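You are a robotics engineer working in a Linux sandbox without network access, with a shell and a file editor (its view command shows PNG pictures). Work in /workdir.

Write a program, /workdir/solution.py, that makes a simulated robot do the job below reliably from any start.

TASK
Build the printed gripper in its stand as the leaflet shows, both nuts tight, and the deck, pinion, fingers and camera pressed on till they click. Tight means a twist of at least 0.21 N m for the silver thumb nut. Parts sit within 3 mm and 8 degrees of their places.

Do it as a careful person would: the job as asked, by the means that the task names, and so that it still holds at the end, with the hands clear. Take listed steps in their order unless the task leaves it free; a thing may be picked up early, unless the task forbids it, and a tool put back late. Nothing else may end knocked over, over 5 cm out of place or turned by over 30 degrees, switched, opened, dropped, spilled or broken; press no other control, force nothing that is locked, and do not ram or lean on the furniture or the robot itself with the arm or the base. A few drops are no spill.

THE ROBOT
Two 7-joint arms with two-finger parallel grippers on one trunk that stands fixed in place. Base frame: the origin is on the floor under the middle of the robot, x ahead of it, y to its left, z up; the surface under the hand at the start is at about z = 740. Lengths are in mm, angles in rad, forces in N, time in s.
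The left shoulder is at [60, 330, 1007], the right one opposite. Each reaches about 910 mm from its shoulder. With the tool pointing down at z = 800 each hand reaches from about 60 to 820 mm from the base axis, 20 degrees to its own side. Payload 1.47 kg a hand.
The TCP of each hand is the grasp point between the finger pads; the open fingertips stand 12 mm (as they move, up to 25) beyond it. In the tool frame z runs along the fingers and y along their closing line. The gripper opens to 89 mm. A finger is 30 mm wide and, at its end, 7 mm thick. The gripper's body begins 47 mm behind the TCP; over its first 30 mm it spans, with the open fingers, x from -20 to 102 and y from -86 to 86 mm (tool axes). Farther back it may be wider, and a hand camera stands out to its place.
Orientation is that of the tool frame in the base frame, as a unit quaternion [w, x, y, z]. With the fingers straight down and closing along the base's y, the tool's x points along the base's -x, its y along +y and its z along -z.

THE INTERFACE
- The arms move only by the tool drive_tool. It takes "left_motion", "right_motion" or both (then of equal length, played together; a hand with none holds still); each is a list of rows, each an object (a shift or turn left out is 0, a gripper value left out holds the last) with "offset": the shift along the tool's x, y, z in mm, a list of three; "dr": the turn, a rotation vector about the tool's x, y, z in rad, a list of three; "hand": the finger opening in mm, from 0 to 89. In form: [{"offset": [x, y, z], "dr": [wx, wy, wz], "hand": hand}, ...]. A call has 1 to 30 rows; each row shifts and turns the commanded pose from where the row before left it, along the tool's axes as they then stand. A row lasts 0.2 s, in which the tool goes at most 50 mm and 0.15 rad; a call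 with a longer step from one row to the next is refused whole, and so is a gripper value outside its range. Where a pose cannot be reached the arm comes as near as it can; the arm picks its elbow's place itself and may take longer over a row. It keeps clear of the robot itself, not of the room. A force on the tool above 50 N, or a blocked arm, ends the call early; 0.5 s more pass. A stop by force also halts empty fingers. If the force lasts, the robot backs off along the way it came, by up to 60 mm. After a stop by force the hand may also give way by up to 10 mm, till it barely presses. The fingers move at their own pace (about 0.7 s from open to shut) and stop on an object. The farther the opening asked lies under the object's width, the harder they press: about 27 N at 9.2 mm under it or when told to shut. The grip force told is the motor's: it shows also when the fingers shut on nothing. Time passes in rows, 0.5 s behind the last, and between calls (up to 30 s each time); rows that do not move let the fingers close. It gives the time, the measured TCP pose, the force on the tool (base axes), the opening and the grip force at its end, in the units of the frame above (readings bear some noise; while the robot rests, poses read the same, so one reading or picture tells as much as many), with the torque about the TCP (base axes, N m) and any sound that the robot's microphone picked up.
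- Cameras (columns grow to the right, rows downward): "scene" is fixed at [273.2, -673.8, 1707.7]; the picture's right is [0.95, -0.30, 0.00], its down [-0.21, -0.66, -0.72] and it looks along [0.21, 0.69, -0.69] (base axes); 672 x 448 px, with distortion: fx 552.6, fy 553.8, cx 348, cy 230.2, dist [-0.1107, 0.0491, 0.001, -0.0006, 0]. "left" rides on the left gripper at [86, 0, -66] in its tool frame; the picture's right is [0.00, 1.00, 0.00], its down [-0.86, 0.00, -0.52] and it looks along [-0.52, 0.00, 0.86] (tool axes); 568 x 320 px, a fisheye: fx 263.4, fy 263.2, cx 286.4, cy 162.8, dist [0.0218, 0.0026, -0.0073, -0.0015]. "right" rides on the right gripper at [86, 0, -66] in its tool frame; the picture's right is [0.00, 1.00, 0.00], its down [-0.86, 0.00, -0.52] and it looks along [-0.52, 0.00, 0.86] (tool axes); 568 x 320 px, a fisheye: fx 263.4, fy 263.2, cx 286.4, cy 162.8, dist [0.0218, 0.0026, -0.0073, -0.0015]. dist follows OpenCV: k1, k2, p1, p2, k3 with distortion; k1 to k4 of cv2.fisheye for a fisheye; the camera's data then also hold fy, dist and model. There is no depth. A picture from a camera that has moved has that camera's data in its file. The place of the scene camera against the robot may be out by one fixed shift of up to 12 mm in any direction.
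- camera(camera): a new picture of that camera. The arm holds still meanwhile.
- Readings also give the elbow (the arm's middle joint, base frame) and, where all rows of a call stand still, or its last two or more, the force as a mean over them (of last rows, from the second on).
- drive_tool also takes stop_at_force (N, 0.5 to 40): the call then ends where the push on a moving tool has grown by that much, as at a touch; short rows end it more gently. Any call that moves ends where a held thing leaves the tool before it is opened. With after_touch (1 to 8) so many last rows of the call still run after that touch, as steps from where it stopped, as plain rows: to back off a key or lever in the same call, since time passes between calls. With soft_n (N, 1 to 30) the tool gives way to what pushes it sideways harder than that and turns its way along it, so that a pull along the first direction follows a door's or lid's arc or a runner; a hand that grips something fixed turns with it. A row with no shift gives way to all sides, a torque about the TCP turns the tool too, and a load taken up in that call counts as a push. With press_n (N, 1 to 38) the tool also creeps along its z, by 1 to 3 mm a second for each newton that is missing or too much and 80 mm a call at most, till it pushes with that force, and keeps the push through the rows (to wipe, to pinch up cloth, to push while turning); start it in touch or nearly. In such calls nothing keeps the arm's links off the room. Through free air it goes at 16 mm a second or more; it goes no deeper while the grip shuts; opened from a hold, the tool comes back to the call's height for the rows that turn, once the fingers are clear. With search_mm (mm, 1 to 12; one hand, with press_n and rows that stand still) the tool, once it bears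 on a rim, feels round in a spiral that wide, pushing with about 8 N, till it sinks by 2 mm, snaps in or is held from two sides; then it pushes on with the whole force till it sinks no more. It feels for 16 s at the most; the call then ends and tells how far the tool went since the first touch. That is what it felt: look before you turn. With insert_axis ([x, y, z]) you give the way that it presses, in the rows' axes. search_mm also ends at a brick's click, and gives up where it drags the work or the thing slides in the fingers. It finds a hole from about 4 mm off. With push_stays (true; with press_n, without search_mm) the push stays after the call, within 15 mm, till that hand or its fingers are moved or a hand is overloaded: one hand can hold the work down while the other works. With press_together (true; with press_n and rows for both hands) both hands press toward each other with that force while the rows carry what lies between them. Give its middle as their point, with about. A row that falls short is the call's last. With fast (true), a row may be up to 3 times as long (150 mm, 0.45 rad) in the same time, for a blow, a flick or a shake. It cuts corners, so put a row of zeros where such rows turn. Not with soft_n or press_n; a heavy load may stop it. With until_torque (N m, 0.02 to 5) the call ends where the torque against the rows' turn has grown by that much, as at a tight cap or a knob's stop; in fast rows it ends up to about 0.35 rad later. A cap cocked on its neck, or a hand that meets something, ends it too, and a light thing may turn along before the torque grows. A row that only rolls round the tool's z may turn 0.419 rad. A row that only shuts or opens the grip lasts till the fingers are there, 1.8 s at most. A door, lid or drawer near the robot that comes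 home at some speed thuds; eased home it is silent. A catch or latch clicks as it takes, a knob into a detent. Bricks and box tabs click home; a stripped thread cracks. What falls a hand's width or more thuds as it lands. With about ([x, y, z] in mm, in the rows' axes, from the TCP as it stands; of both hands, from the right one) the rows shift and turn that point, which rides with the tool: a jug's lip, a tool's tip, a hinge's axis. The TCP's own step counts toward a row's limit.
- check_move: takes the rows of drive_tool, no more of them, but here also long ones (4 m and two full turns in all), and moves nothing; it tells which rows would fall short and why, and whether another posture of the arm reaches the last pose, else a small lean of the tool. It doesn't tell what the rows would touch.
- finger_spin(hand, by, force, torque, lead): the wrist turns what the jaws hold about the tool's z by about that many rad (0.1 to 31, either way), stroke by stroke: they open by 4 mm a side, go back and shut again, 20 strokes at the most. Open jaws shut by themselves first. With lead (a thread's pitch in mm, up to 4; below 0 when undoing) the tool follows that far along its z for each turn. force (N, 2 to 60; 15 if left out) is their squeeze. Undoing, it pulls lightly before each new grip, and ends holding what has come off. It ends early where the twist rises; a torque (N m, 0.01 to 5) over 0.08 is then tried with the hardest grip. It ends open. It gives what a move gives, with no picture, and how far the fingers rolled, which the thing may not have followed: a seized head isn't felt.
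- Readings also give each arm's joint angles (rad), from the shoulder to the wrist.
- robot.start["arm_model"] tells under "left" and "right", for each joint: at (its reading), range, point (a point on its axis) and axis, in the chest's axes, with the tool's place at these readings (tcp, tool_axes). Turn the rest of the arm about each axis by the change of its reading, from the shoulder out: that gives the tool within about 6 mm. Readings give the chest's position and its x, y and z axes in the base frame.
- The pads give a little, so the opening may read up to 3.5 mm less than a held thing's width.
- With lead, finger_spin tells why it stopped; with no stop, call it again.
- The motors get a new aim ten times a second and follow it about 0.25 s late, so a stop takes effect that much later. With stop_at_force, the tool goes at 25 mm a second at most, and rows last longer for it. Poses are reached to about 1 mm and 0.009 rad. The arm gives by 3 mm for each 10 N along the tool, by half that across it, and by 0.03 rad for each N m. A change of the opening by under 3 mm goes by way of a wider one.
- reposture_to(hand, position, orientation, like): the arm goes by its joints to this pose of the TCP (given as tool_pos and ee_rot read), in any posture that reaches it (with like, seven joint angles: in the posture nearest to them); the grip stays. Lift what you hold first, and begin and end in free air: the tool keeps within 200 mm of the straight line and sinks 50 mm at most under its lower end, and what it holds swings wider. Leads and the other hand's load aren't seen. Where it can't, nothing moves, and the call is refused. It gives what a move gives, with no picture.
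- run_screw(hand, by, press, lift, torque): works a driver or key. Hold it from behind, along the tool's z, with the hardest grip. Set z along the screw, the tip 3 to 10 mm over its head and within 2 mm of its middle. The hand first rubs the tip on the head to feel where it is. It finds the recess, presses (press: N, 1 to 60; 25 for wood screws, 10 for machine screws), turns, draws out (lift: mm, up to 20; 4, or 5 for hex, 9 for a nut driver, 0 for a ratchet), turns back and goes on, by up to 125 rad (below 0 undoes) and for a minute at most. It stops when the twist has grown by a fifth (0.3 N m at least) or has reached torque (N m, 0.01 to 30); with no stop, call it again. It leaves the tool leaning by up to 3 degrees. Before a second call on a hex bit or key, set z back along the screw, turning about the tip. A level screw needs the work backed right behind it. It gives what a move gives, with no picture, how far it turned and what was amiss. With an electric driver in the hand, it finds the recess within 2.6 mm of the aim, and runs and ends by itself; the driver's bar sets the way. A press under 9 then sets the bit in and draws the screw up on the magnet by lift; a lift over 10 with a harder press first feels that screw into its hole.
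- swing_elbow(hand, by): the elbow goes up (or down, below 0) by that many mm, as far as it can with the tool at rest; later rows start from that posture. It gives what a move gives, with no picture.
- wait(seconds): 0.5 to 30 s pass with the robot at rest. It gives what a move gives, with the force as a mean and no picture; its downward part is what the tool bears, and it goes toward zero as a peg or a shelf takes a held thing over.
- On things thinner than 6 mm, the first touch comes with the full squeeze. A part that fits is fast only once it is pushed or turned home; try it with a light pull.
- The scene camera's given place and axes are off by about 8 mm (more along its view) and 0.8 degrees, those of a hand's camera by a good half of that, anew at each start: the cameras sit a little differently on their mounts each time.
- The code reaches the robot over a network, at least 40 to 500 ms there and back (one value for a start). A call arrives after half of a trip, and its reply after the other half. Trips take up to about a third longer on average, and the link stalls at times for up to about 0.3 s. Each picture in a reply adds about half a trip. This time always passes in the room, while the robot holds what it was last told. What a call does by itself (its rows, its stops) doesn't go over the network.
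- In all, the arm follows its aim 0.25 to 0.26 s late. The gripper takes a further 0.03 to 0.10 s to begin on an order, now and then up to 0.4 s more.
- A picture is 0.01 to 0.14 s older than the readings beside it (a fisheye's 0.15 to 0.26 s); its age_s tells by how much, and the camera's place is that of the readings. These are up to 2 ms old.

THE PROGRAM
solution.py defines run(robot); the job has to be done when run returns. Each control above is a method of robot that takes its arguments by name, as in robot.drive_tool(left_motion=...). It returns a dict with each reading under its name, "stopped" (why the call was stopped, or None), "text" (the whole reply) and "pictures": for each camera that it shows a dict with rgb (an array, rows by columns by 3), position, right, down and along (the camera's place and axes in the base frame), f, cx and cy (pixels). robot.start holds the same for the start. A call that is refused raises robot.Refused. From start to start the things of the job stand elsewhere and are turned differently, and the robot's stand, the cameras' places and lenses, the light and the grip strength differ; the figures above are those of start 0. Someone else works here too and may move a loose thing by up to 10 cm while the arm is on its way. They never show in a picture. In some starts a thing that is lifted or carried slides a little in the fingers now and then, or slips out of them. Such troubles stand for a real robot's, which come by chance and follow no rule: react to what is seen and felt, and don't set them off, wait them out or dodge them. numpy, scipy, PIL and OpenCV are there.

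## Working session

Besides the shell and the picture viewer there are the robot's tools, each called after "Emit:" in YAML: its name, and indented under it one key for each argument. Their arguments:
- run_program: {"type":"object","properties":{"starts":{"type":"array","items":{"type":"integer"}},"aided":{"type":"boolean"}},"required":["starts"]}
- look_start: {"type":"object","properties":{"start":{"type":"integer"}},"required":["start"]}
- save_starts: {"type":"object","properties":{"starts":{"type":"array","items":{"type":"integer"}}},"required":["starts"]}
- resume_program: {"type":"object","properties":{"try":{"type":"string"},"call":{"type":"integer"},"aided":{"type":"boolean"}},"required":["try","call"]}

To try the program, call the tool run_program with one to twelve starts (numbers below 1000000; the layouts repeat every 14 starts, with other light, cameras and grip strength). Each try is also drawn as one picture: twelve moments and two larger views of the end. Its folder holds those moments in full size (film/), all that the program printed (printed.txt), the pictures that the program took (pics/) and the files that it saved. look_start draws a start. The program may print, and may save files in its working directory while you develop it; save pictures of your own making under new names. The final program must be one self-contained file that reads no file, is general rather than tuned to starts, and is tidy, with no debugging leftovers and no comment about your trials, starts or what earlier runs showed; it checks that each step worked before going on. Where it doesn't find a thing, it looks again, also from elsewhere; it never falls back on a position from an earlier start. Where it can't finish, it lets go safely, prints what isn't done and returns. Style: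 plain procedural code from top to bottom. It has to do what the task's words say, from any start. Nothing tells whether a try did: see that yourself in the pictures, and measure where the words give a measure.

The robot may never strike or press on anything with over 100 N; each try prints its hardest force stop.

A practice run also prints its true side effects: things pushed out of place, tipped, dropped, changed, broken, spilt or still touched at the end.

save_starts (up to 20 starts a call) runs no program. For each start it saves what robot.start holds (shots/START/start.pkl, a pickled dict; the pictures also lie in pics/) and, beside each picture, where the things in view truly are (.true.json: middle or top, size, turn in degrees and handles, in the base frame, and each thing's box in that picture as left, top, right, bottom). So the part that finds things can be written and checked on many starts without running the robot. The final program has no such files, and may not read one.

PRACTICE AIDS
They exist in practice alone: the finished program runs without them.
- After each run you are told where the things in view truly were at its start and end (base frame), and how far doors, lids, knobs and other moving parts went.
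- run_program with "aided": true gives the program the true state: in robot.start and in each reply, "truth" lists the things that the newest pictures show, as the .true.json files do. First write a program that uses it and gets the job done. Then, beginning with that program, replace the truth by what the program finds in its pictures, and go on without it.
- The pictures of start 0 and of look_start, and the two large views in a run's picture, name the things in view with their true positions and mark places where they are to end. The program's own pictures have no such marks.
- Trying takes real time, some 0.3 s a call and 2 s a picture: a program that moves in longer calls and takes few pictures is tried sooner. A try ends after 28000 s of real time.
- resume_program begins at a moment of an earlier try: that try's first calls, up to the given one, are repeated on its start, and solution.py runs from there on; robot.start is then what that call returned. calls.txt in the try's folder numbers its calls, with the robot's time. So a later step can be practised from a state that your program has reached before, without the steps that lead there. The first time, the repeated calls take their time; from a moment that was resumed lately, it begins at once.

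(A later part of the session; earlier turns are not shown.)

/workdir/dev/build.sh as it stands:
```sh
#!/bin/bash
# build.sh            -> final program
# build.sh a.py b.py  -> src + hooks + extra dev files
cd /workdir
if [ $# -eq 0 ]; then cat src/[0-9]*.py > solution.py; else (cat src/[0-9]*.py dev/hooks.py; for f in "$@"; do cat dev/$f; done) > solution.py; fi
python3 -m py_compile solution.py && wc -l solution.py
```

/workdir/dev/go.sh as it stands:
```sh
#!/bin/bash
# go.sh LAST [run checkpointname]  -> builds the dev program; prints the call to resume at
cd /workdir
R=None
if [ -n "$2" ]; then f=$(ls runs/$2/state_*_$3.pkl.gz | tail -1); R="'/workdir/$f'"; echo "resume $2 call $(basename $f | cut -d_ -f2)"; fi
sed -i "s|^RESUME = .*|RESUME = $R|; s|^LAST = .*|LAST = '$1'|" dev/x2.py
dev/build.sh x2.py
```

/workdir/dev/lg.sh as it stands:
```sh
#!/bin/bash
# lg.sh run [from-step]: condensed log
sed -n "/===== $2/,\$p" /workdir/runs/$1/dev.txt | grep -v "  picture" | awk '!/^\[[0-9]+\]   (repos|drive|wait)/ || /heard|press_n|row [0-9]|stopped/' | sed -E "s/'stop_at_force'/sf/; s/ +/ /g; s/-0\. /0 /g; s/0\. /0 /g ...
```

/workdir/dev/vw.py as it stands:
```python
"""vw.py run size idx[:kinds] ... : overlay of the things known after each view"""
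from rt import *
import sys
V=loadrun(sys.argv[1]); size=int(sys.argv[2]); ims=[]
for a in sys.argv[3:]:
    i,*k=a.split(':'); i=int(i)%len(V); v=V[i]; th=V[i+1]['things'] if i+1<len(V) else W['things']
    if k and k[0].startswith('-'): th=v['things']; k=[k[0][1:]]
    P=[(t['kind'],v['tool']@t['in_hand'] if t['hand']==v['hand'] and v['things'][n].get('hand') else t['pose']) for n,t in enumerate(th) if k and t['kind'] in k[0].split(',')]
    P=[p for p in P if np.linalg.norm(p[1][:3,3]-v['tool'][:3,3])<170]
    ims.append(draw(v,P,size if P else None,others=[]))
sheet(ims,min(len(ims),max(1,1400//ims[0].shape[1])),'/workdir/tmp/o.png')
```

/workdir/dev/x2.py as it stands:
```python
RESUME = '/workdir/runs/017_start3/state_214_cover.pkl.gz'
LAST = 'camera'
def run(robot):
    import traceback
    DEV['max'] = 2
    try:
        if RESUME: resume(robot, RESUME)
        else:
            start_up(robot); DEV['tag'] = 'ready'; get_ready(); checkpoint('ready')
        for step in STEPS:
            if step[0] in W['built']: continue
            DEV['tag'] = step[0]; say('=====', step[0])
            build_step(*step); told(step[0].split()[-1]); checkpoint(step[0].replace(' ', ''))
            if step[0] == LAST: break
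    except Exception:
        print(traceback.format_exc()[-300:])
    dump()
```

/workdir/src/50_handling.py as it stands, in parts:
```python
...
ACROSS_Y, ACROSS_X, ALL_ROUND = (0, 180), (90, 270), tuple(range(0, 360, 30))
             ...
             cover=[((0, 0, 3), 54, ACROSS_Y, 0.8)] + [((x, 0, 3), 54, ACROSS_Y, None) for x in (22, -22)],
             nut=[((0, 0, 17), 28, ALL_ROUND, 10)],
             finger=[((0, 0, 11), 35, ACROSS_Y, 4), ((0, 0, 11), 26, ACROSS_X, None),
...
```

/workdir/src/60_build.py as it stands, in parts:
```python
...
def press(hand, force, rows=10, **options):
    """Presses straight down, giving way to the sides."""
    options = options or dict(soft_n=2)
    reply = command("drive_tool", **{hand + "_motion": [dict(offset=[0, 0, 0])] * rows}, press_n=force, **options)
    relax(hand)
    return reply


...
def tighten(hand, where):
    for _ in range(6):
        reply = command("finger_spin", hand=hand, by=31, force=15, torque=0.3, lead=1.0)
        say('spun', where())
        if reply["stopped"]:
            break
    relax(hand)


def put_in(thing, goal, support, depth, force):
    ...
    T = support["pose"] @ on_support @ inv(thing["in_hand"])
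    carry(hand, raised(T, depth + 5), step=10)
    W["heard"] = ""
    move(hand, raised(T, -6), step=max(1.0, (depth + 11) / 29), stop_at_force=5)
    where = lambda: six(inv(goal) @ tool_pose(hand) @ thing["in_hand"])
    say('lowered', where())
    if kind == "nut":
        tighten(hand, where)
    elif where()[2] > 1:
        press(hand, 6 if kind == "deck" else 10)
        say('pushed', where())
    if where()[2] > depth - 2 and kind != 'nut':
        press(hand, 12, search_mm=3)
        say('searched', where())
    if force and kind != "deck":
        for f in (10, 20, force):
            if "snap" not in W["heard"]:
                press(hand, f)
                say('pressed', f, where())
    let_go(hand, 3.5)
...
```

```bash
cd /workdir
python3 - <<'E'
p='src/60_build.py'; s=open(p).read()
s=s.replace('''    if where()[2] > 1:
        press(hand, 6''','''    elif where()[2] > 1:
        press(hand, 6''').replace("    if where()[2] > depth - 2:","    if where()[2] > depth - 2 and kind != 'nut':").replace("for _ in range(3):\n        reply","for _ in range(6):\n        reply").replace(''', reply["text"][reply["text"].rindex("chest axes"):][70:]''','')
open(p,'w').write(s)
p='src/50_handling.py'; s=open(p).read()
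s=s.replace("27.2, ALL_ROUND","28, ALL_ROUND")
open(p,'w').write(s)
E
dev/go.sh "camera" 017_start3 cover
```

```text
resume 017_start3 call 214
1456 solution.py
```

Emit:
resume_program:
  try: "017_start3"
  call: 214
  aided: true

```text
start 3: the program ran to its end; ended at 1375 s after 296 calls; force stops 0; side effects: none; picture: runs/018_start3/film.png
truly, at the start (base frame, mm): motor case middle [478.0, -11.0, 764.0], turned -84.0 degrees; stepper motor middle [599.0, -37.0, 770.0], turned -49.0 degrees; deck cover middle [782.0, 93.0, 756.0], turned -90.0 degrees; camera mast middle [761.0, -113.0, 773.0], turned -112.0 degrees; driver board middle [677.0, -9.0, 746.0], turned 172.0 degrees; toothed rack middle [503.0, 385.0, 759.0], turned -58.0 degrees; rubber tip middle [526.0, 82.0, 752.0], turned 95.0 degrees; toothed rack middle [396.0, 202.0, 759.0], turned 173.0 degrees; rubber tip middle [698.0, 89.0, 752.0], turned 5.0 degrees; slide deck middle [733.0, 333.0, 755.0], turned -112.0 degrees; pinion middle [438.0, 339.0, 751.0], turned 173.0 degrees; wrist camera middle [763.0, -239.0, 753.0], turned -26.0 degrees; gripper finger middle [626.0, -117.0, 769.0], turned -153.0 degrees; silver thumb nut middle [468.0, 179.0, 751.0], turned -130.0 degrees; gripper finger middle [492.0, 286.0, 769.0], turned 176.0 degrees; silver thumb nut middle [664.0, -183.0, 751.0], turned -66.0 degrees
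truly, at the end (base frame, mm): motor case middle [605.0, 140.0, 772.0], turned -90.0 degrees; stepper motor middle [605.0, 140.0, 783.0], turned -1.0 degrees; deck cover middle [606.0, 140.0, 811.0], turned -90.0 degrees; camera mast middle [567.0, 140.0, 823.0], turned 88.0 degrees; driver board middle [695.0, 140.0, 746.0], turned 84.0 degrees; toothed rack middle [589.0, 150.0, 815.0], turned 89.0 degrees; rubber tip middle [603.0, 120.0, 868.0], turned -90.0 degrees; toothed rack middle [622.0, 130.0, 815.0], turned -90.0 degrees; rubber tip middle [608.0, 184.0, 822.0], turned -123.0 degrees; slide deck middle [603.0, 140.0, 805.0], turned -90.0 degrees; pinion middle [605.0, 140.0, 807.0], turned 88.0 degrees; wrist camera middle [567.0, 140.0, 856.0], turned 2.0 degrees; gripper finger middle [657.0, 161.0, 758.0], turned -5.0 degrees; silver thumb nut middle [605.0, 66.0, 825.0], turned 118.0 degrees; gripper finger middle [613.0, 112.0, 847.0], turned -90.0 degrees; silver thumb nut middle [606.0, 214.0, 825.0], turned -103.0 degrees
truly, parts that move: brown mailer left front ear turns from 90 (shut) to 0 (open) degrees: -0 at the start, -0 to -0 on the way, -0 at the end; brown mailer left inner wall turns from 90 (shut) to 0 (open) degrees: 0 at the start, 0 to 0 on the way, 0 at the end; brown mailer front wall turns from 90 (shut) to 0 (open) degrees: 0 at the start, 0 to 0 on the way, 0 at the end; brown mailer left wall top turns from 90 (shut) to 0 (open) degrees: 0 at the start, 0 to 0 on the way, 0 at the end
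```

```bash
cd /workdir; dev/lg.sh $(ls runs | tail -1) "right nut" 240 | grep -v "truth\|CHECK"
```

```text
[214] ===== right nut
[219] inspect nut 0.59 [468.2 180.4 740.3 0 0 -1.7] moved 0.7
[228] nut in hand [-1.36 0.27 34.74] 0.63 first [ 0.14 0.06 -0.33 0.07 0.36 -0.01] 0.63 now [-0.46 0.07 0.98 0.06 -1.74 0 ] 0.71
[228] support deck [ 0.04 0.11 0 0 0 -0.05] 0.61
[230] drive l n=19 {sf: 5} [606.3, 66.3, 853.2] F [0.9, -0.8, 0.2] M [-0.09, -0.09, -0.02] w 27.9 24.2 row 14: TOUCH 
[230] lowered [ 0.21 0.19 5.03 0.17 -0.18 -0.2 ]
[231] finge l n=0 {'by': 31, 'force': 15, 'torque': 0.3, 'lead': 1.0} [604.9, 67.1, 851.9] F [0.4, 0.0, -0.4] M [0.01, 0.01, -0.01] w 42.0 0.1 fingers rolled=19.373 | strokes=7
[231] spun [ -0.36 1.18 3.73 -0.86 0.13 150.1 ]
[232] finge l n=0 {'by': 31, 'force': 15, 'torque': 0.3, 'lead': 1.0} [605.9, 66.0, 851.8] F [1.0, 0.8, 0.0] M [0.03, 0.0, -0.01] w 41.5 0.1 the twist at the wrist rose to the torque asked for fingers rolled=18.378 | strokes=8
[232] spun [ 0.04 2.41 3.63 -0.08 -0.06 166.01]
[237] placed [-0.35 -0.97 0 0 0 -0.02] 0.63 free [-0.26 -0.45 1.96 -0.17 -0.33 0.03] 0.26
[237] ===== left nut
[237] plan_fetch nut 2.3s {'hand': 'right', 'grip': array([ -0., -0., 30., -127., 127., 0.]), 'width': 28, 'gap': 5, 'above': array([ 665., -181., 835., -133., 121., 0.]), 'landing': array([470., 20., 740., 0., 0., 0.]), 'release': array([ 
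[243] inspect nut 0.61 [ 664.7 -182.7 740.3 0 0 2.4] moved 1.7
[252] drive r n=12 {sf: 3} [471.3, 20.2, 770.1] F [-0.4, -0.1, 0.5] M [0.02, 0.03, 0.01] w 27.9 22.9 row 11 (right hand): TOUCH 
[259] inspect nut 0.65 [472. 22.5 740.3 0 0 0.4] moved 3.2
[269] nut in hand [-0.41 0.3 34.5 ] 0.61 first [-0.21 -0.08 0.42 0.05 -1.28 0 ] 0.66 now [-1.1 0.07 1.27 0.07 -1.73 0.01] 0.72
[269] support deck [-0.15 0.12 0 0 0 -0.37] 0.65
[271] drive l n=19 {sf: 5} [606.1, 214.6, 853.2] F [0.7, -0.1, 0.7] M [-0.07, -0.02, -0.01] w 27.5 25.4 row 12: TOUCH 
[271] lowered [ 0.17 0.06 5.64 -0.29 -0.19 -0.03]
[272] finge l n=0 {'by': 31, 'force': 15, 'torque': 0.3, 'lead': 1.0} [606.5, 214.1, 851.3] F [-0.3, 0.2, 0.1] M [0.01, 0.0, -0.02] w 41.6 0.0 fingers rolled=19.199 | strokes=7
[272] spun [ 1.39 -0.43 3.75 -0.75 0.93 160.03]
[273] finge l n=0 {'by': 31, 'force': 15, 'torque': 0.3, 'lead': 1.0} [606.3, 214.7, 847.7] F [0.2, 0.3, 1.4] M [-0.01, 0.03, 0.02] w 41.0 0.0 fingers rolled=15.708 | strokes=6
[273] spun [ 1.01 0.76 0.15 -0.1 -0.37 159.69]
[274] finge l n=0 {'by': 31, 'force': 15, 'torque': 0.3, 'lead': 1.0} [606.7, 214.0, 847.3] F [-0.9, 0.0, -0.2] M [0.01, -0.02, 0.01] w 41.7 0.0 the twist at the wrist rose to the torque asked for fingers rolled=3.211 | strokes=4
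[274] spun [ 0.38 -0.26 -0.25 -0.25 0.31 -30.54]
[279] placed [ 0.08 -0.1 0 0 0 0 ] 0.68 free [-0.34 0.12 -0.19 0.54 0.96 -0.01] 0.69
[279] ===== right finger
[283] inspect finger 0.75 [492.3 287.3 740.3 0 0 175.7] moved 0.4
[293] finger in hand [-1.31 0.34 30 ] 0.87 first [-0.21 0.03 0.4 -0.07 -0.37 0.04] 0.89 now [-0.14 0.04 -0.41 0.07 1.27 0 ] 0.91
[293] support rack [-0.4 -0.21 0 0 0 -0.06] 0.47
[295] drive l n=29 {sf: 5} [614.7, 114.1, 847.8] F [-0.1, 0.9, 0.9] M [-0.01, -0.02, -0.03] w 34.9 27.8 row 24: TOUCH heard=snap
[295] lowered [ 0.06 0.34 3.34 -0.02 0.06 0 ]
[296] drive l n=10 {'press_n': 10, 'soft_n': 2} [615.0, 113.0, 847.5] F [-1.2, 0.0, 10.4] M [0.08, 0.01, 0.07] w 34.9 27.7 
[297] pushed [0.98 0.72 3.24 0.31 0.22 0.17]
[301] placed [ 0.61 -0.2 0 0 0 1.6 ] 0.45 free [0.09 0.01 3.43 1.37 0.13 0.94] 0.76
[301] ===== left finger
[301] plan_fetch finger 1.5s {'hand': 'right', 'grip': array([ -8., -10., 59., 0., 180., 0.]), 'width': 15.8, 'gap': 5, 'above': array([ 629., -103., 841., 175., 42., -0.]), 'landing': array([ 470., 20., 740., -0., -0., -150.]), 'release': 
[306] inspect finger 0.7 [ 626. -116.4 740.3 0 0 -153.4] moved 0.7
[315] drive r n=12 {sf: 3} [472.5, 32.2, 799.8] F [0.5, 0.9, 0.2] M [0.03, 0.01, 0.01] w 15.9 27.7 row 8 (right hand): TOUCH 
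[322] inspect finger 0.75 [ 470.1 20.5 740.3 0 0 -149.8] moved 0.5
[333] finger in hand [-0.46 0.29 29.13] 0.88 first [ 0.19 -0.02 0 0.02 -0.51 -0.01] 0.88 now [ 0.31 0.05 -0.46 0.07 0.81 -0.08] 0.83
[333] support rack [ 0.17 -0.32 0 0 0 -0.11] 0.69
[335] drive l n=29 {sf: 5} [597.2, 166.4, 862.4] F [0.0, -0.2, 0.9] M [0.04, -0.01, -0.03] w 34.9 25.0 row 10: TOUCH 
[335] lowered [-0.2 -1.16 18.93 0.03 -0.22 0.12]
[336] drive l n=10 {'press_n': 10, 'soft_n': 2} [598.0, 166.6, 861.7] F [-1.9, 0.4, 9.8] M [0.08, 0.17, -0.02] w 34.9 25.4 
[337] pushed [-0.14 -1.54 18.73 0.27 -0.14 -0.12]
[338] drive l n=10 {'press_n': 12, 'search_mm': 3} [599.0, 167.7, 861.9] F [-1.9, -0.6, 9.0] M [0.05, 0.16, 0.04] w 35.0 25.4 the left tool went since the first touch=[0.7, 1.1, -0.1]
[339] searched [ 0.65 -3.12 18.83 -0.05 -0.14 -1.01]
[340] drive l n=10 {'press_n': 10, 'soft_n': 2} [600.9, 167.2, 861.7] F [-1.4, 0.3, 10.2] M [0.04, 0.16, 0.0] w 35.0 25.2 
[341] pressed 10 [ 0.67 -4.59 18.64 0.19 -0.39 -0.85]
[342] drive l n=10 {'press_n': 20, 'soft_n': 2} [603.1, 166.6, 860.8] F [-0.2, 0.0, 19.0] M [0.12, 0.31, -0.01] w 35.0 25.2 
[343] pressed 20 [ 0.18 -6.41 18.16 1.33 -1.03 -0.85]
[344] drive l n=10 {'press_n': 30, 'soft_n': 2} [604.8, 165.9, 856.7] F [-0.2, -0.7, 27.0] M [0.09, 0.5, 0.0] w 35.4 25.7 
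[345] pressed 30 [-0.13 -7.27 14.31 3.19 -1.59 -1.01]
[349] placed [-0.79 0.23 0 0 0 0.04] 0.17 free [-0.41 0.26 14.33 -0.15 0.45 -0.22] 0.14
[349] ===== right tip
[354] inspect tip 0.78 [526.2 83.8 740.3 0 0 94.4] moved 0.1
[364] tip in hand [-0.59 -0.12 32.07] 0.61 first [-0.5 -0.05 0 -0.02 1.31 -0.03] 0.71 now [-0.18 0.18 -0.75 0.03 -0.97 0 ] 0.73
[364] support finger [-0.52 0.05 0 0 0 -0.26] 0.63
[366] drive l n=30 {sf: 5} [605.2, 119.6, 905.4] F [0.4, 0.6, 0.9] M [-0.03, 0.04, -0.01] w 16.9 26.1 row 8: TOUCH 
[366] lowered [ 0.51 -0.32 21.94 -0.06 -0.1 -0.2 ]
[367] drive l n=10 {'press_n': 10, 'soft_n': 2} [604.6, 119.3, 903.8] F [-2.2, -0.5, 9.3] M [0.05, 0.18, -0.05] w 16.9 26.4 
[368] pushed [ 0.51 -0.42 20.84 -0.06 -0.1 -0.2 ]
[369] drive l n=10 {'press_n': 12, 'search_mm': 3} [606.1, 119.0, 885.3] F [-1.5, 0.7, 2.0] M [0.0, 0.06, -0.05] w 16.9 25.8 row 10: it sank and bears again, or is held from two sides the left tool went since the first touch=[1.0, -0.1, -19
[370] searched [ 1.13 0.6 2.04 0.17 -0.1 -0.32]
[374] placed [ 0.73 -0.66 0 0 0 0.35] 0.53 free [ 0.67 -1.09 1.96 -1.04 0.09 -0.08] 0.67
[374] ===== left tip
[380] inspect tip 0.76 [698.1 90.1 740.3 0 0 5.6] moved 0.5
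[390] tip in hand [-1.51 0.47 32.8 ] 0.68 first [-0.31 -0.01 0.37 -0.06 -0.49 0.05] 0.7 now [-1.28 0.03 0.62 -0.1 1.03 0.17] 0.85
[390] support finger [-0.01 -0.11 0 0 0 0.02] 0.15
[392] lowered [-1.17 0.29 -7.76 0.11 -0.07 0.22]
[396] placed [ 0.18 0.03 0 0 0 -0.16] 0.18 free [ 0.12 -0.38 -7.51 -0.4 -0.23 0.07] 0.19
[396] ===== board
[401] inspect board 0.39 [674. -26.2 746.8 8.6 123.1 123.1] moved 1.2
[414] over [-0.44 -1.62 -0.71 0.41 0.02 -0.17] 0.5935341515333153
[426] board in hand [-10 0 48.51] 0.59 first [-0.08 0.03 0.95 -0.07 -0.94 -0.14] 0.71 now [-2.55 0.07 1.02 -0.06 2.76 -0.03] 0.42
[426] support deck [ 0.06 0.28 0 0 0 0.04] 0.44
[428] drive l n=24 {sf: 5} [657.3, 139.1, 868.2] F [1.0, 0.6, 0.8] M [0.01, -0.04, -0.01] w 36.2 23.8 row 4: TOUCH 
[428] lowered [-0.96 -6.36 26.02 -1.03 0.46 0.01]
[429] drive l n=10 {'press_n': 10, 'soft_n': 2} [661.8, 138.8, 864.6] F [2.3, 0.1, 10.3] M [0.06, -0.04, -0.02] w 36.2 23.9 
[430] pushed [ -1.23 -11.75 22.38 -1.95 0.45 0.01]
[431] drive l n=10 {'press_n': 12, 'search_mm': 3} [689.2, 141.4, 793.4] F [1.7, 0.1, 1.8] M [-0.02, -0.01, -0.04] w 36.2 24.5 row 10: it sank and bears again, or is held from two sides the left tool went since the first touch=[25.4, 2.7, -
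[432] searched [ 3.82 -36.75 -48.44 0.81 -1.49 -3.55]
[436] placed [ 0.02 -0.64 0 0 0 -0.11] 0.3 free [ 0.34 0.46 -48.02 0.45 -0.27 0.3 ] 0.38
[436] ===== mast
[436] plan_fetch mast 0.7s {'hand': 'right', 'grip': array([ 0., 3., 52., 119., 119., -16.]), 'width': 12, 'gap': 5, 'above': array([ 759., -111., 847., 27., 163., -4.]), 'landing': array([490., 20., 740., 0., 0., 60.]), 'release': array([4
[441] inspect mast 0.67 [ 760.8 -112.3 744.3 0 0 66.3] moved 1.5
[450] drive r n=12 {sf: 3} [486.0, 21.6, 792.7] F [0.9, 0.7, 1.2] M [-0.03, 0.01, 0.04] w 12.1 26.7 row 8 (right hand): TOUCH 
[457] inspect mast 0.75 [488.4 21.3 740.3 0 0 62.7] moved 2.0
[466] mast in hand [-6.03 0.46 60.91] 0.7 first [-0.94 0.07 0.76 0.04 -0.37 0.03] 0.79 now [-1.76 0.12 1.03 -0.01 0.21 0.04] 0.83
[466] support deck [ 0.1 -0.52 0 0 0 0.14] 0.69
[468] drive l n=24 {sf: 5} [561.0, 141.0, 864.2] F [-0.7, 0.2, 0.2] M [0.03, -0.01, -0.01] w 11.9 25.3 row 10: TOUCH 
[468] lowered [-0.36 -0.29 10.08 0.09 0.07 0.17]
[469] drive l n=10 {'press_n': 10, 'soft_n': 2} [561.2, 140.6, 853.0] F [-1.7, 0.4, 9.4] M [0.04, 0.01, 0.08] w 11.9 24.9 
[470] pushed [ 0.17 0.37 -0.69 0.43 -0.05 0.17]
[474] placed [ 0.4 -0.44 0 0 0 -1.02] 0.76 free [ 0.09 -0.49 -1.16 -0.99 0.38 -1.01] 0.8
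[474] ===== camera
[474] plan_fetch camera 2.1s {'hand': 'right', 'grip': array([ -0., -0., 28., -47., 174., 0.]), 'width': 26, 'gap': 5, 'above': array([ 763., -238., 835., -50., 173., 0.]), 'landing': array([470., 20., 740., 0., 0., 30.]), 'release': array(
[479] inspect camera 0.62 [ 763.1 -239.3 740.3 0 0 -6. ] moved 1.3
[488] drive r n=12 {sf: 3} [470.3, 19.5, 767.5] F [-1.0, -1.2, 0.9] M [0.02, 0.0, 0.02] w 25.6 25.1 row 10 (right hand): TOUCH 
[495] inspect camera 0.65 [470.8 21.2 740.3 0 0 2.6] moved 1.5
[504] camera in hand [-1.02 0.36 28.91] 0.58 first [-1.41 0.01 0.75 -0.03 1.34 0 ] 0.76 now [-1.78 -0.03 1.13 0.02 0.73 0 ] 0.73
[504] support mast [ 0.17 0.34 0 0 0 -0.01] 0.57
[506] drive l n=21 {sf: 5} [568.5, 139.9, 871.5] F [-0.4, -0.9, 1.0] M [0.0, 0.0, 0.0] w 25.7 24.5 row 19: TOUCH heard=snap
[506] lowered [ 0.62 -0.94 -0.9 0.13 -0.06 0.22]
[510] placed [ 0.86 -0.35 0 0 0 -0.06] 0.64 free [ 0.09 0.15 -2.35 -0.04 -1.09 -0.15] 0.77
```

```bash
cd /workdir; grep picture runs/018_start3/dev.txt | awk '{printf "%s%s%s ",$1,$3,$4}'; echo; sed -n '/===== board/,/===== mast/p' runs/018_start3/dev.txt | sed -n '12,34p' | cut -c1-150; cd dev; python3 vw.py 018_start3 340 12:-finger,rack 13:finger,rack 18:-finger,rack 19:rack 29:board 30:board 31:board 32:board
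```

```text
[219]0:rightnut [224]1:rightnut [228]2:rightnut [237]3:rightnut [243]4:leftnut [248]5:leftnut [259]6:leftnut [264]7:leftnut [269]8:leftnut [279]9:leftnut [283]10:rightfinger [288]11:rightfinger [293]12:rightfinger [301]13:rightfinger [306]14:leftfinger [311]15:leftfinger [322]16:leftfinger [327]17:leftfinger [333]18:leftfinger [349]19:leftfinger [354]20:righttip [359]21:righttip [364]22:righttip [374]23:righttip [380]24:lefttip [385]25:lefttip [390]26:lefttip [396]27:lefttip [401]28:board [406]29:board [414]30:board [421]31:board [426]32:board [436]33:board [441]34:mast [446]35:mast [457]36:mast [462]37:mast [466]38:mast [474]39:mast [479]40:camera [484]41:camera [495]42:camera [500]43:camera [504]44:camera [510]45:camera 
[408]   repos r n=0  [673.0, -26.1, 869.3] F [-0.9, 0.5, -0.7] M [0.01, 0.0, -0.01] w 35.8 24.2  
[409]   repos r n=0  [449.7, -18.5, 913.2] F [-0.2, -0.4, 1.1] M [-0.03, 0.0, -0.01] w 35.8 24.4  
[410]   drive l n=1  [329.5, 288.5, 998.9] F [-0.3, -0.1, -0.5] M [-0.05, -0.01, -0.01] w 50.2 0.0  
[411]   repos l n=0  [449.7, 8.2, 1047.9] F [0.2, -0.2, 0.5] M [0.04, 0.04, -0.03] w 50.2 0.1  
[412]   drive l n=3  [451.2, 8.5, 992.7] F [-1.0, -0.4, 1.0] M [0.01, -0.02, -0.03] w 50.2 0.0  
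[414]   picture 30:board
[414] over [-0.44 -1.62 -0.71  0.41  0.02 -0.17] 0.5935341515333153
[415]   drive l n=1  [451.4, 10.0, 987.8] F [-0.6, 0.3, -0.7] M [-0.03, 0.0, 0.0] w 50.2 0.1  
[416]   drive l n=11 {'stop_at_force': 5} [450.9, 10.6, 957.8] F [0.5, 0.0, -0.3] M [0.0, -0.02, -0.01] w 50.2 0.1  
[417]   drive l n=1  [450.4, 10.8, 958.1] F [-0.1, -0.5, 0.6] M [0.07, -0.05, 0.02] w 36.2 23.5  
[418]   drive r n=1  [449.6, -18.2, 913.0] F [0.4, 0.0, 0.4] M [0.01, 0.02, -0.02] w 51.6 0.0  
[419]   drive r n=4  [449.7, -88.1, 911.8] F [0.8, -0.5, -0.2] M [0.03, 0.03, 0.05] w 51.6 0.2  
[421]   picture 31:board
[422]   repos r n=0  [259.8, -370.7, 930.2] F [-0.1, 0.0, 0.0] M [-0.01, 0.01, 0.01] w 51.6 0.1  
[423]   repos l n=0  [651.9, 140.2, 939.7] F [0.4, -0.1, 0.4] M [0.04, -0.02, -0.01] w 36.2 24.2  
[424]   repos l n=0  [652.3, 140.2, 900.2] F [0.1, -0.2, 0.2] M [-0.04, -0.01, -0.03] w 36.2 23.6  
[426]   picture 32:board
[426] board in hand [-10.    -0.    48.51] 0.59 first [-0.08  0.03  0.95 -0.07 -0.94 -0.14] 0.71 now [-2.55  0.07  1.02 -0.06  2.76 -0.03] 0.42
[426] support deck [ 0.06  0.28  0.   -0.   -0.    0.04] 0.44
[427]   drive l n=5  [656.7, 139.1, 868.5] F [6.3, -1.1, 9.6] M [0.0, -0.13, -0.05] w 36.2 24.1  
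[428]   drive l n=24 {'stop_at_force': 5} [657.3, 139.1, 868.2] F [1.0, 0.6, 0.8] M [0.01, -0.04, -0.01] w 36.2 23.8 row 4: TOUCH 
[428] lowered [-0.96 -6.36 26.02 -1.03  0.46  0.01]
[429]   drive l n=10 {'press_n': 10, 'soft_n': 2} [661.8, 138.8, 864.6] F [2.3, 0.1, 10.3] M [0.06, -0.04, -0.02] w 36.2 23.9  
```

View /workdir/tmp/o.png

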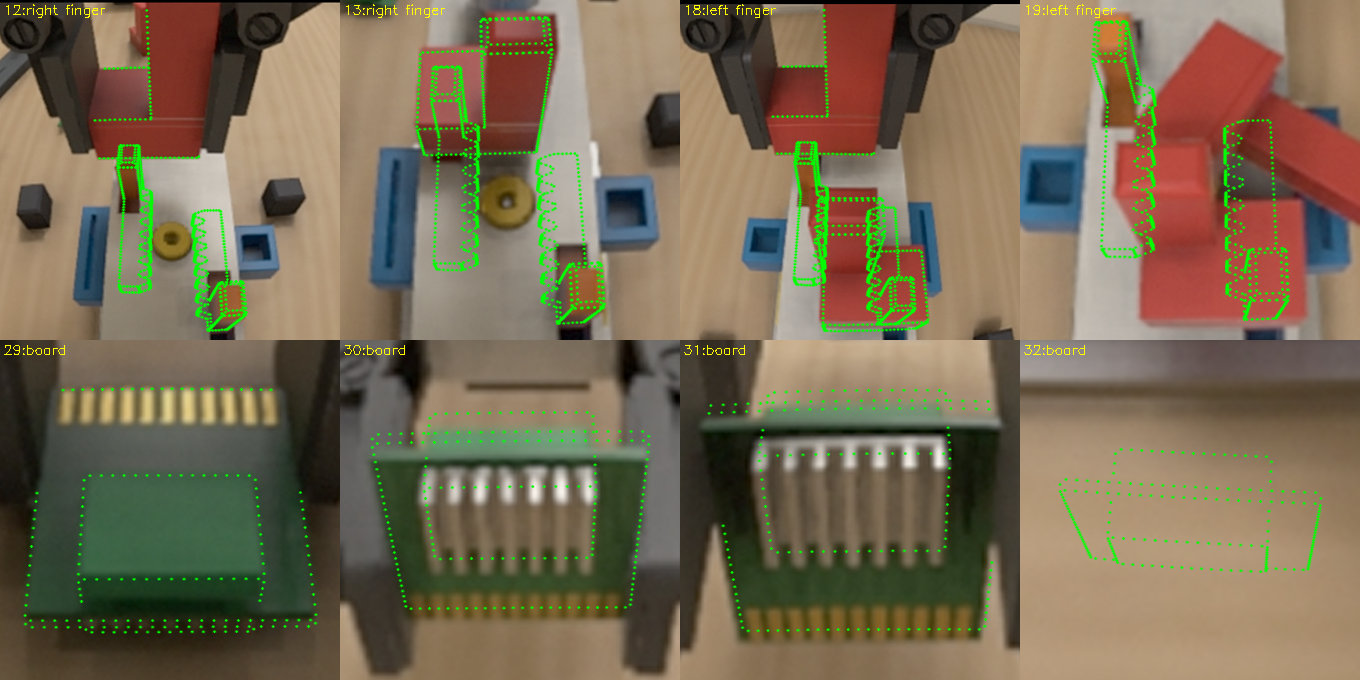

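```bash
cd /workdir; ls; ls dev dev/src 2>/dev/null; ls src 2>/dev/null; wc -l src/* dev/src/* 2>/dev/null
```

```text
__pycache__
dev
pics
runs
shots
solution.py
src
start0
tmp
dev:
arm.py
build.sh
c1.py
c2.py
c3.py
c4.py
c5.py
c6.py
c7.py
dims.py
e1.py
e2.py
e3.py
f1.py
f2.py
f3.py
f4.py
f5.py
f6.py
fit1.pkl
fit2.pkl
fit3.pkl
fitdev.py
g1.py
g2.py
g3.py
g4.py
g5.py
geo.py
go.sh
hooks.py
lg.sh
models0.py
ortho.py
rt.py
sheet.py
v.py
vw.py
x1.py
x2.py
x3.py
xlib.py
10_head.py
20_shapes.py
25_arms.py
30_vision.py
35_find.py
40_travel.py
45_survey.py
50_handling.py
60_build.py
   72 src/10_head.py
  139 src/20_shapes.py
  124 src/25_arms.py
  140 src/30_vision.py
  215 src/35_find.py
  122 src/40_travel.py
  119 src/45_survey.py
  254 src/50_handling.py
  194 src/60_build.py
 1379 total
```

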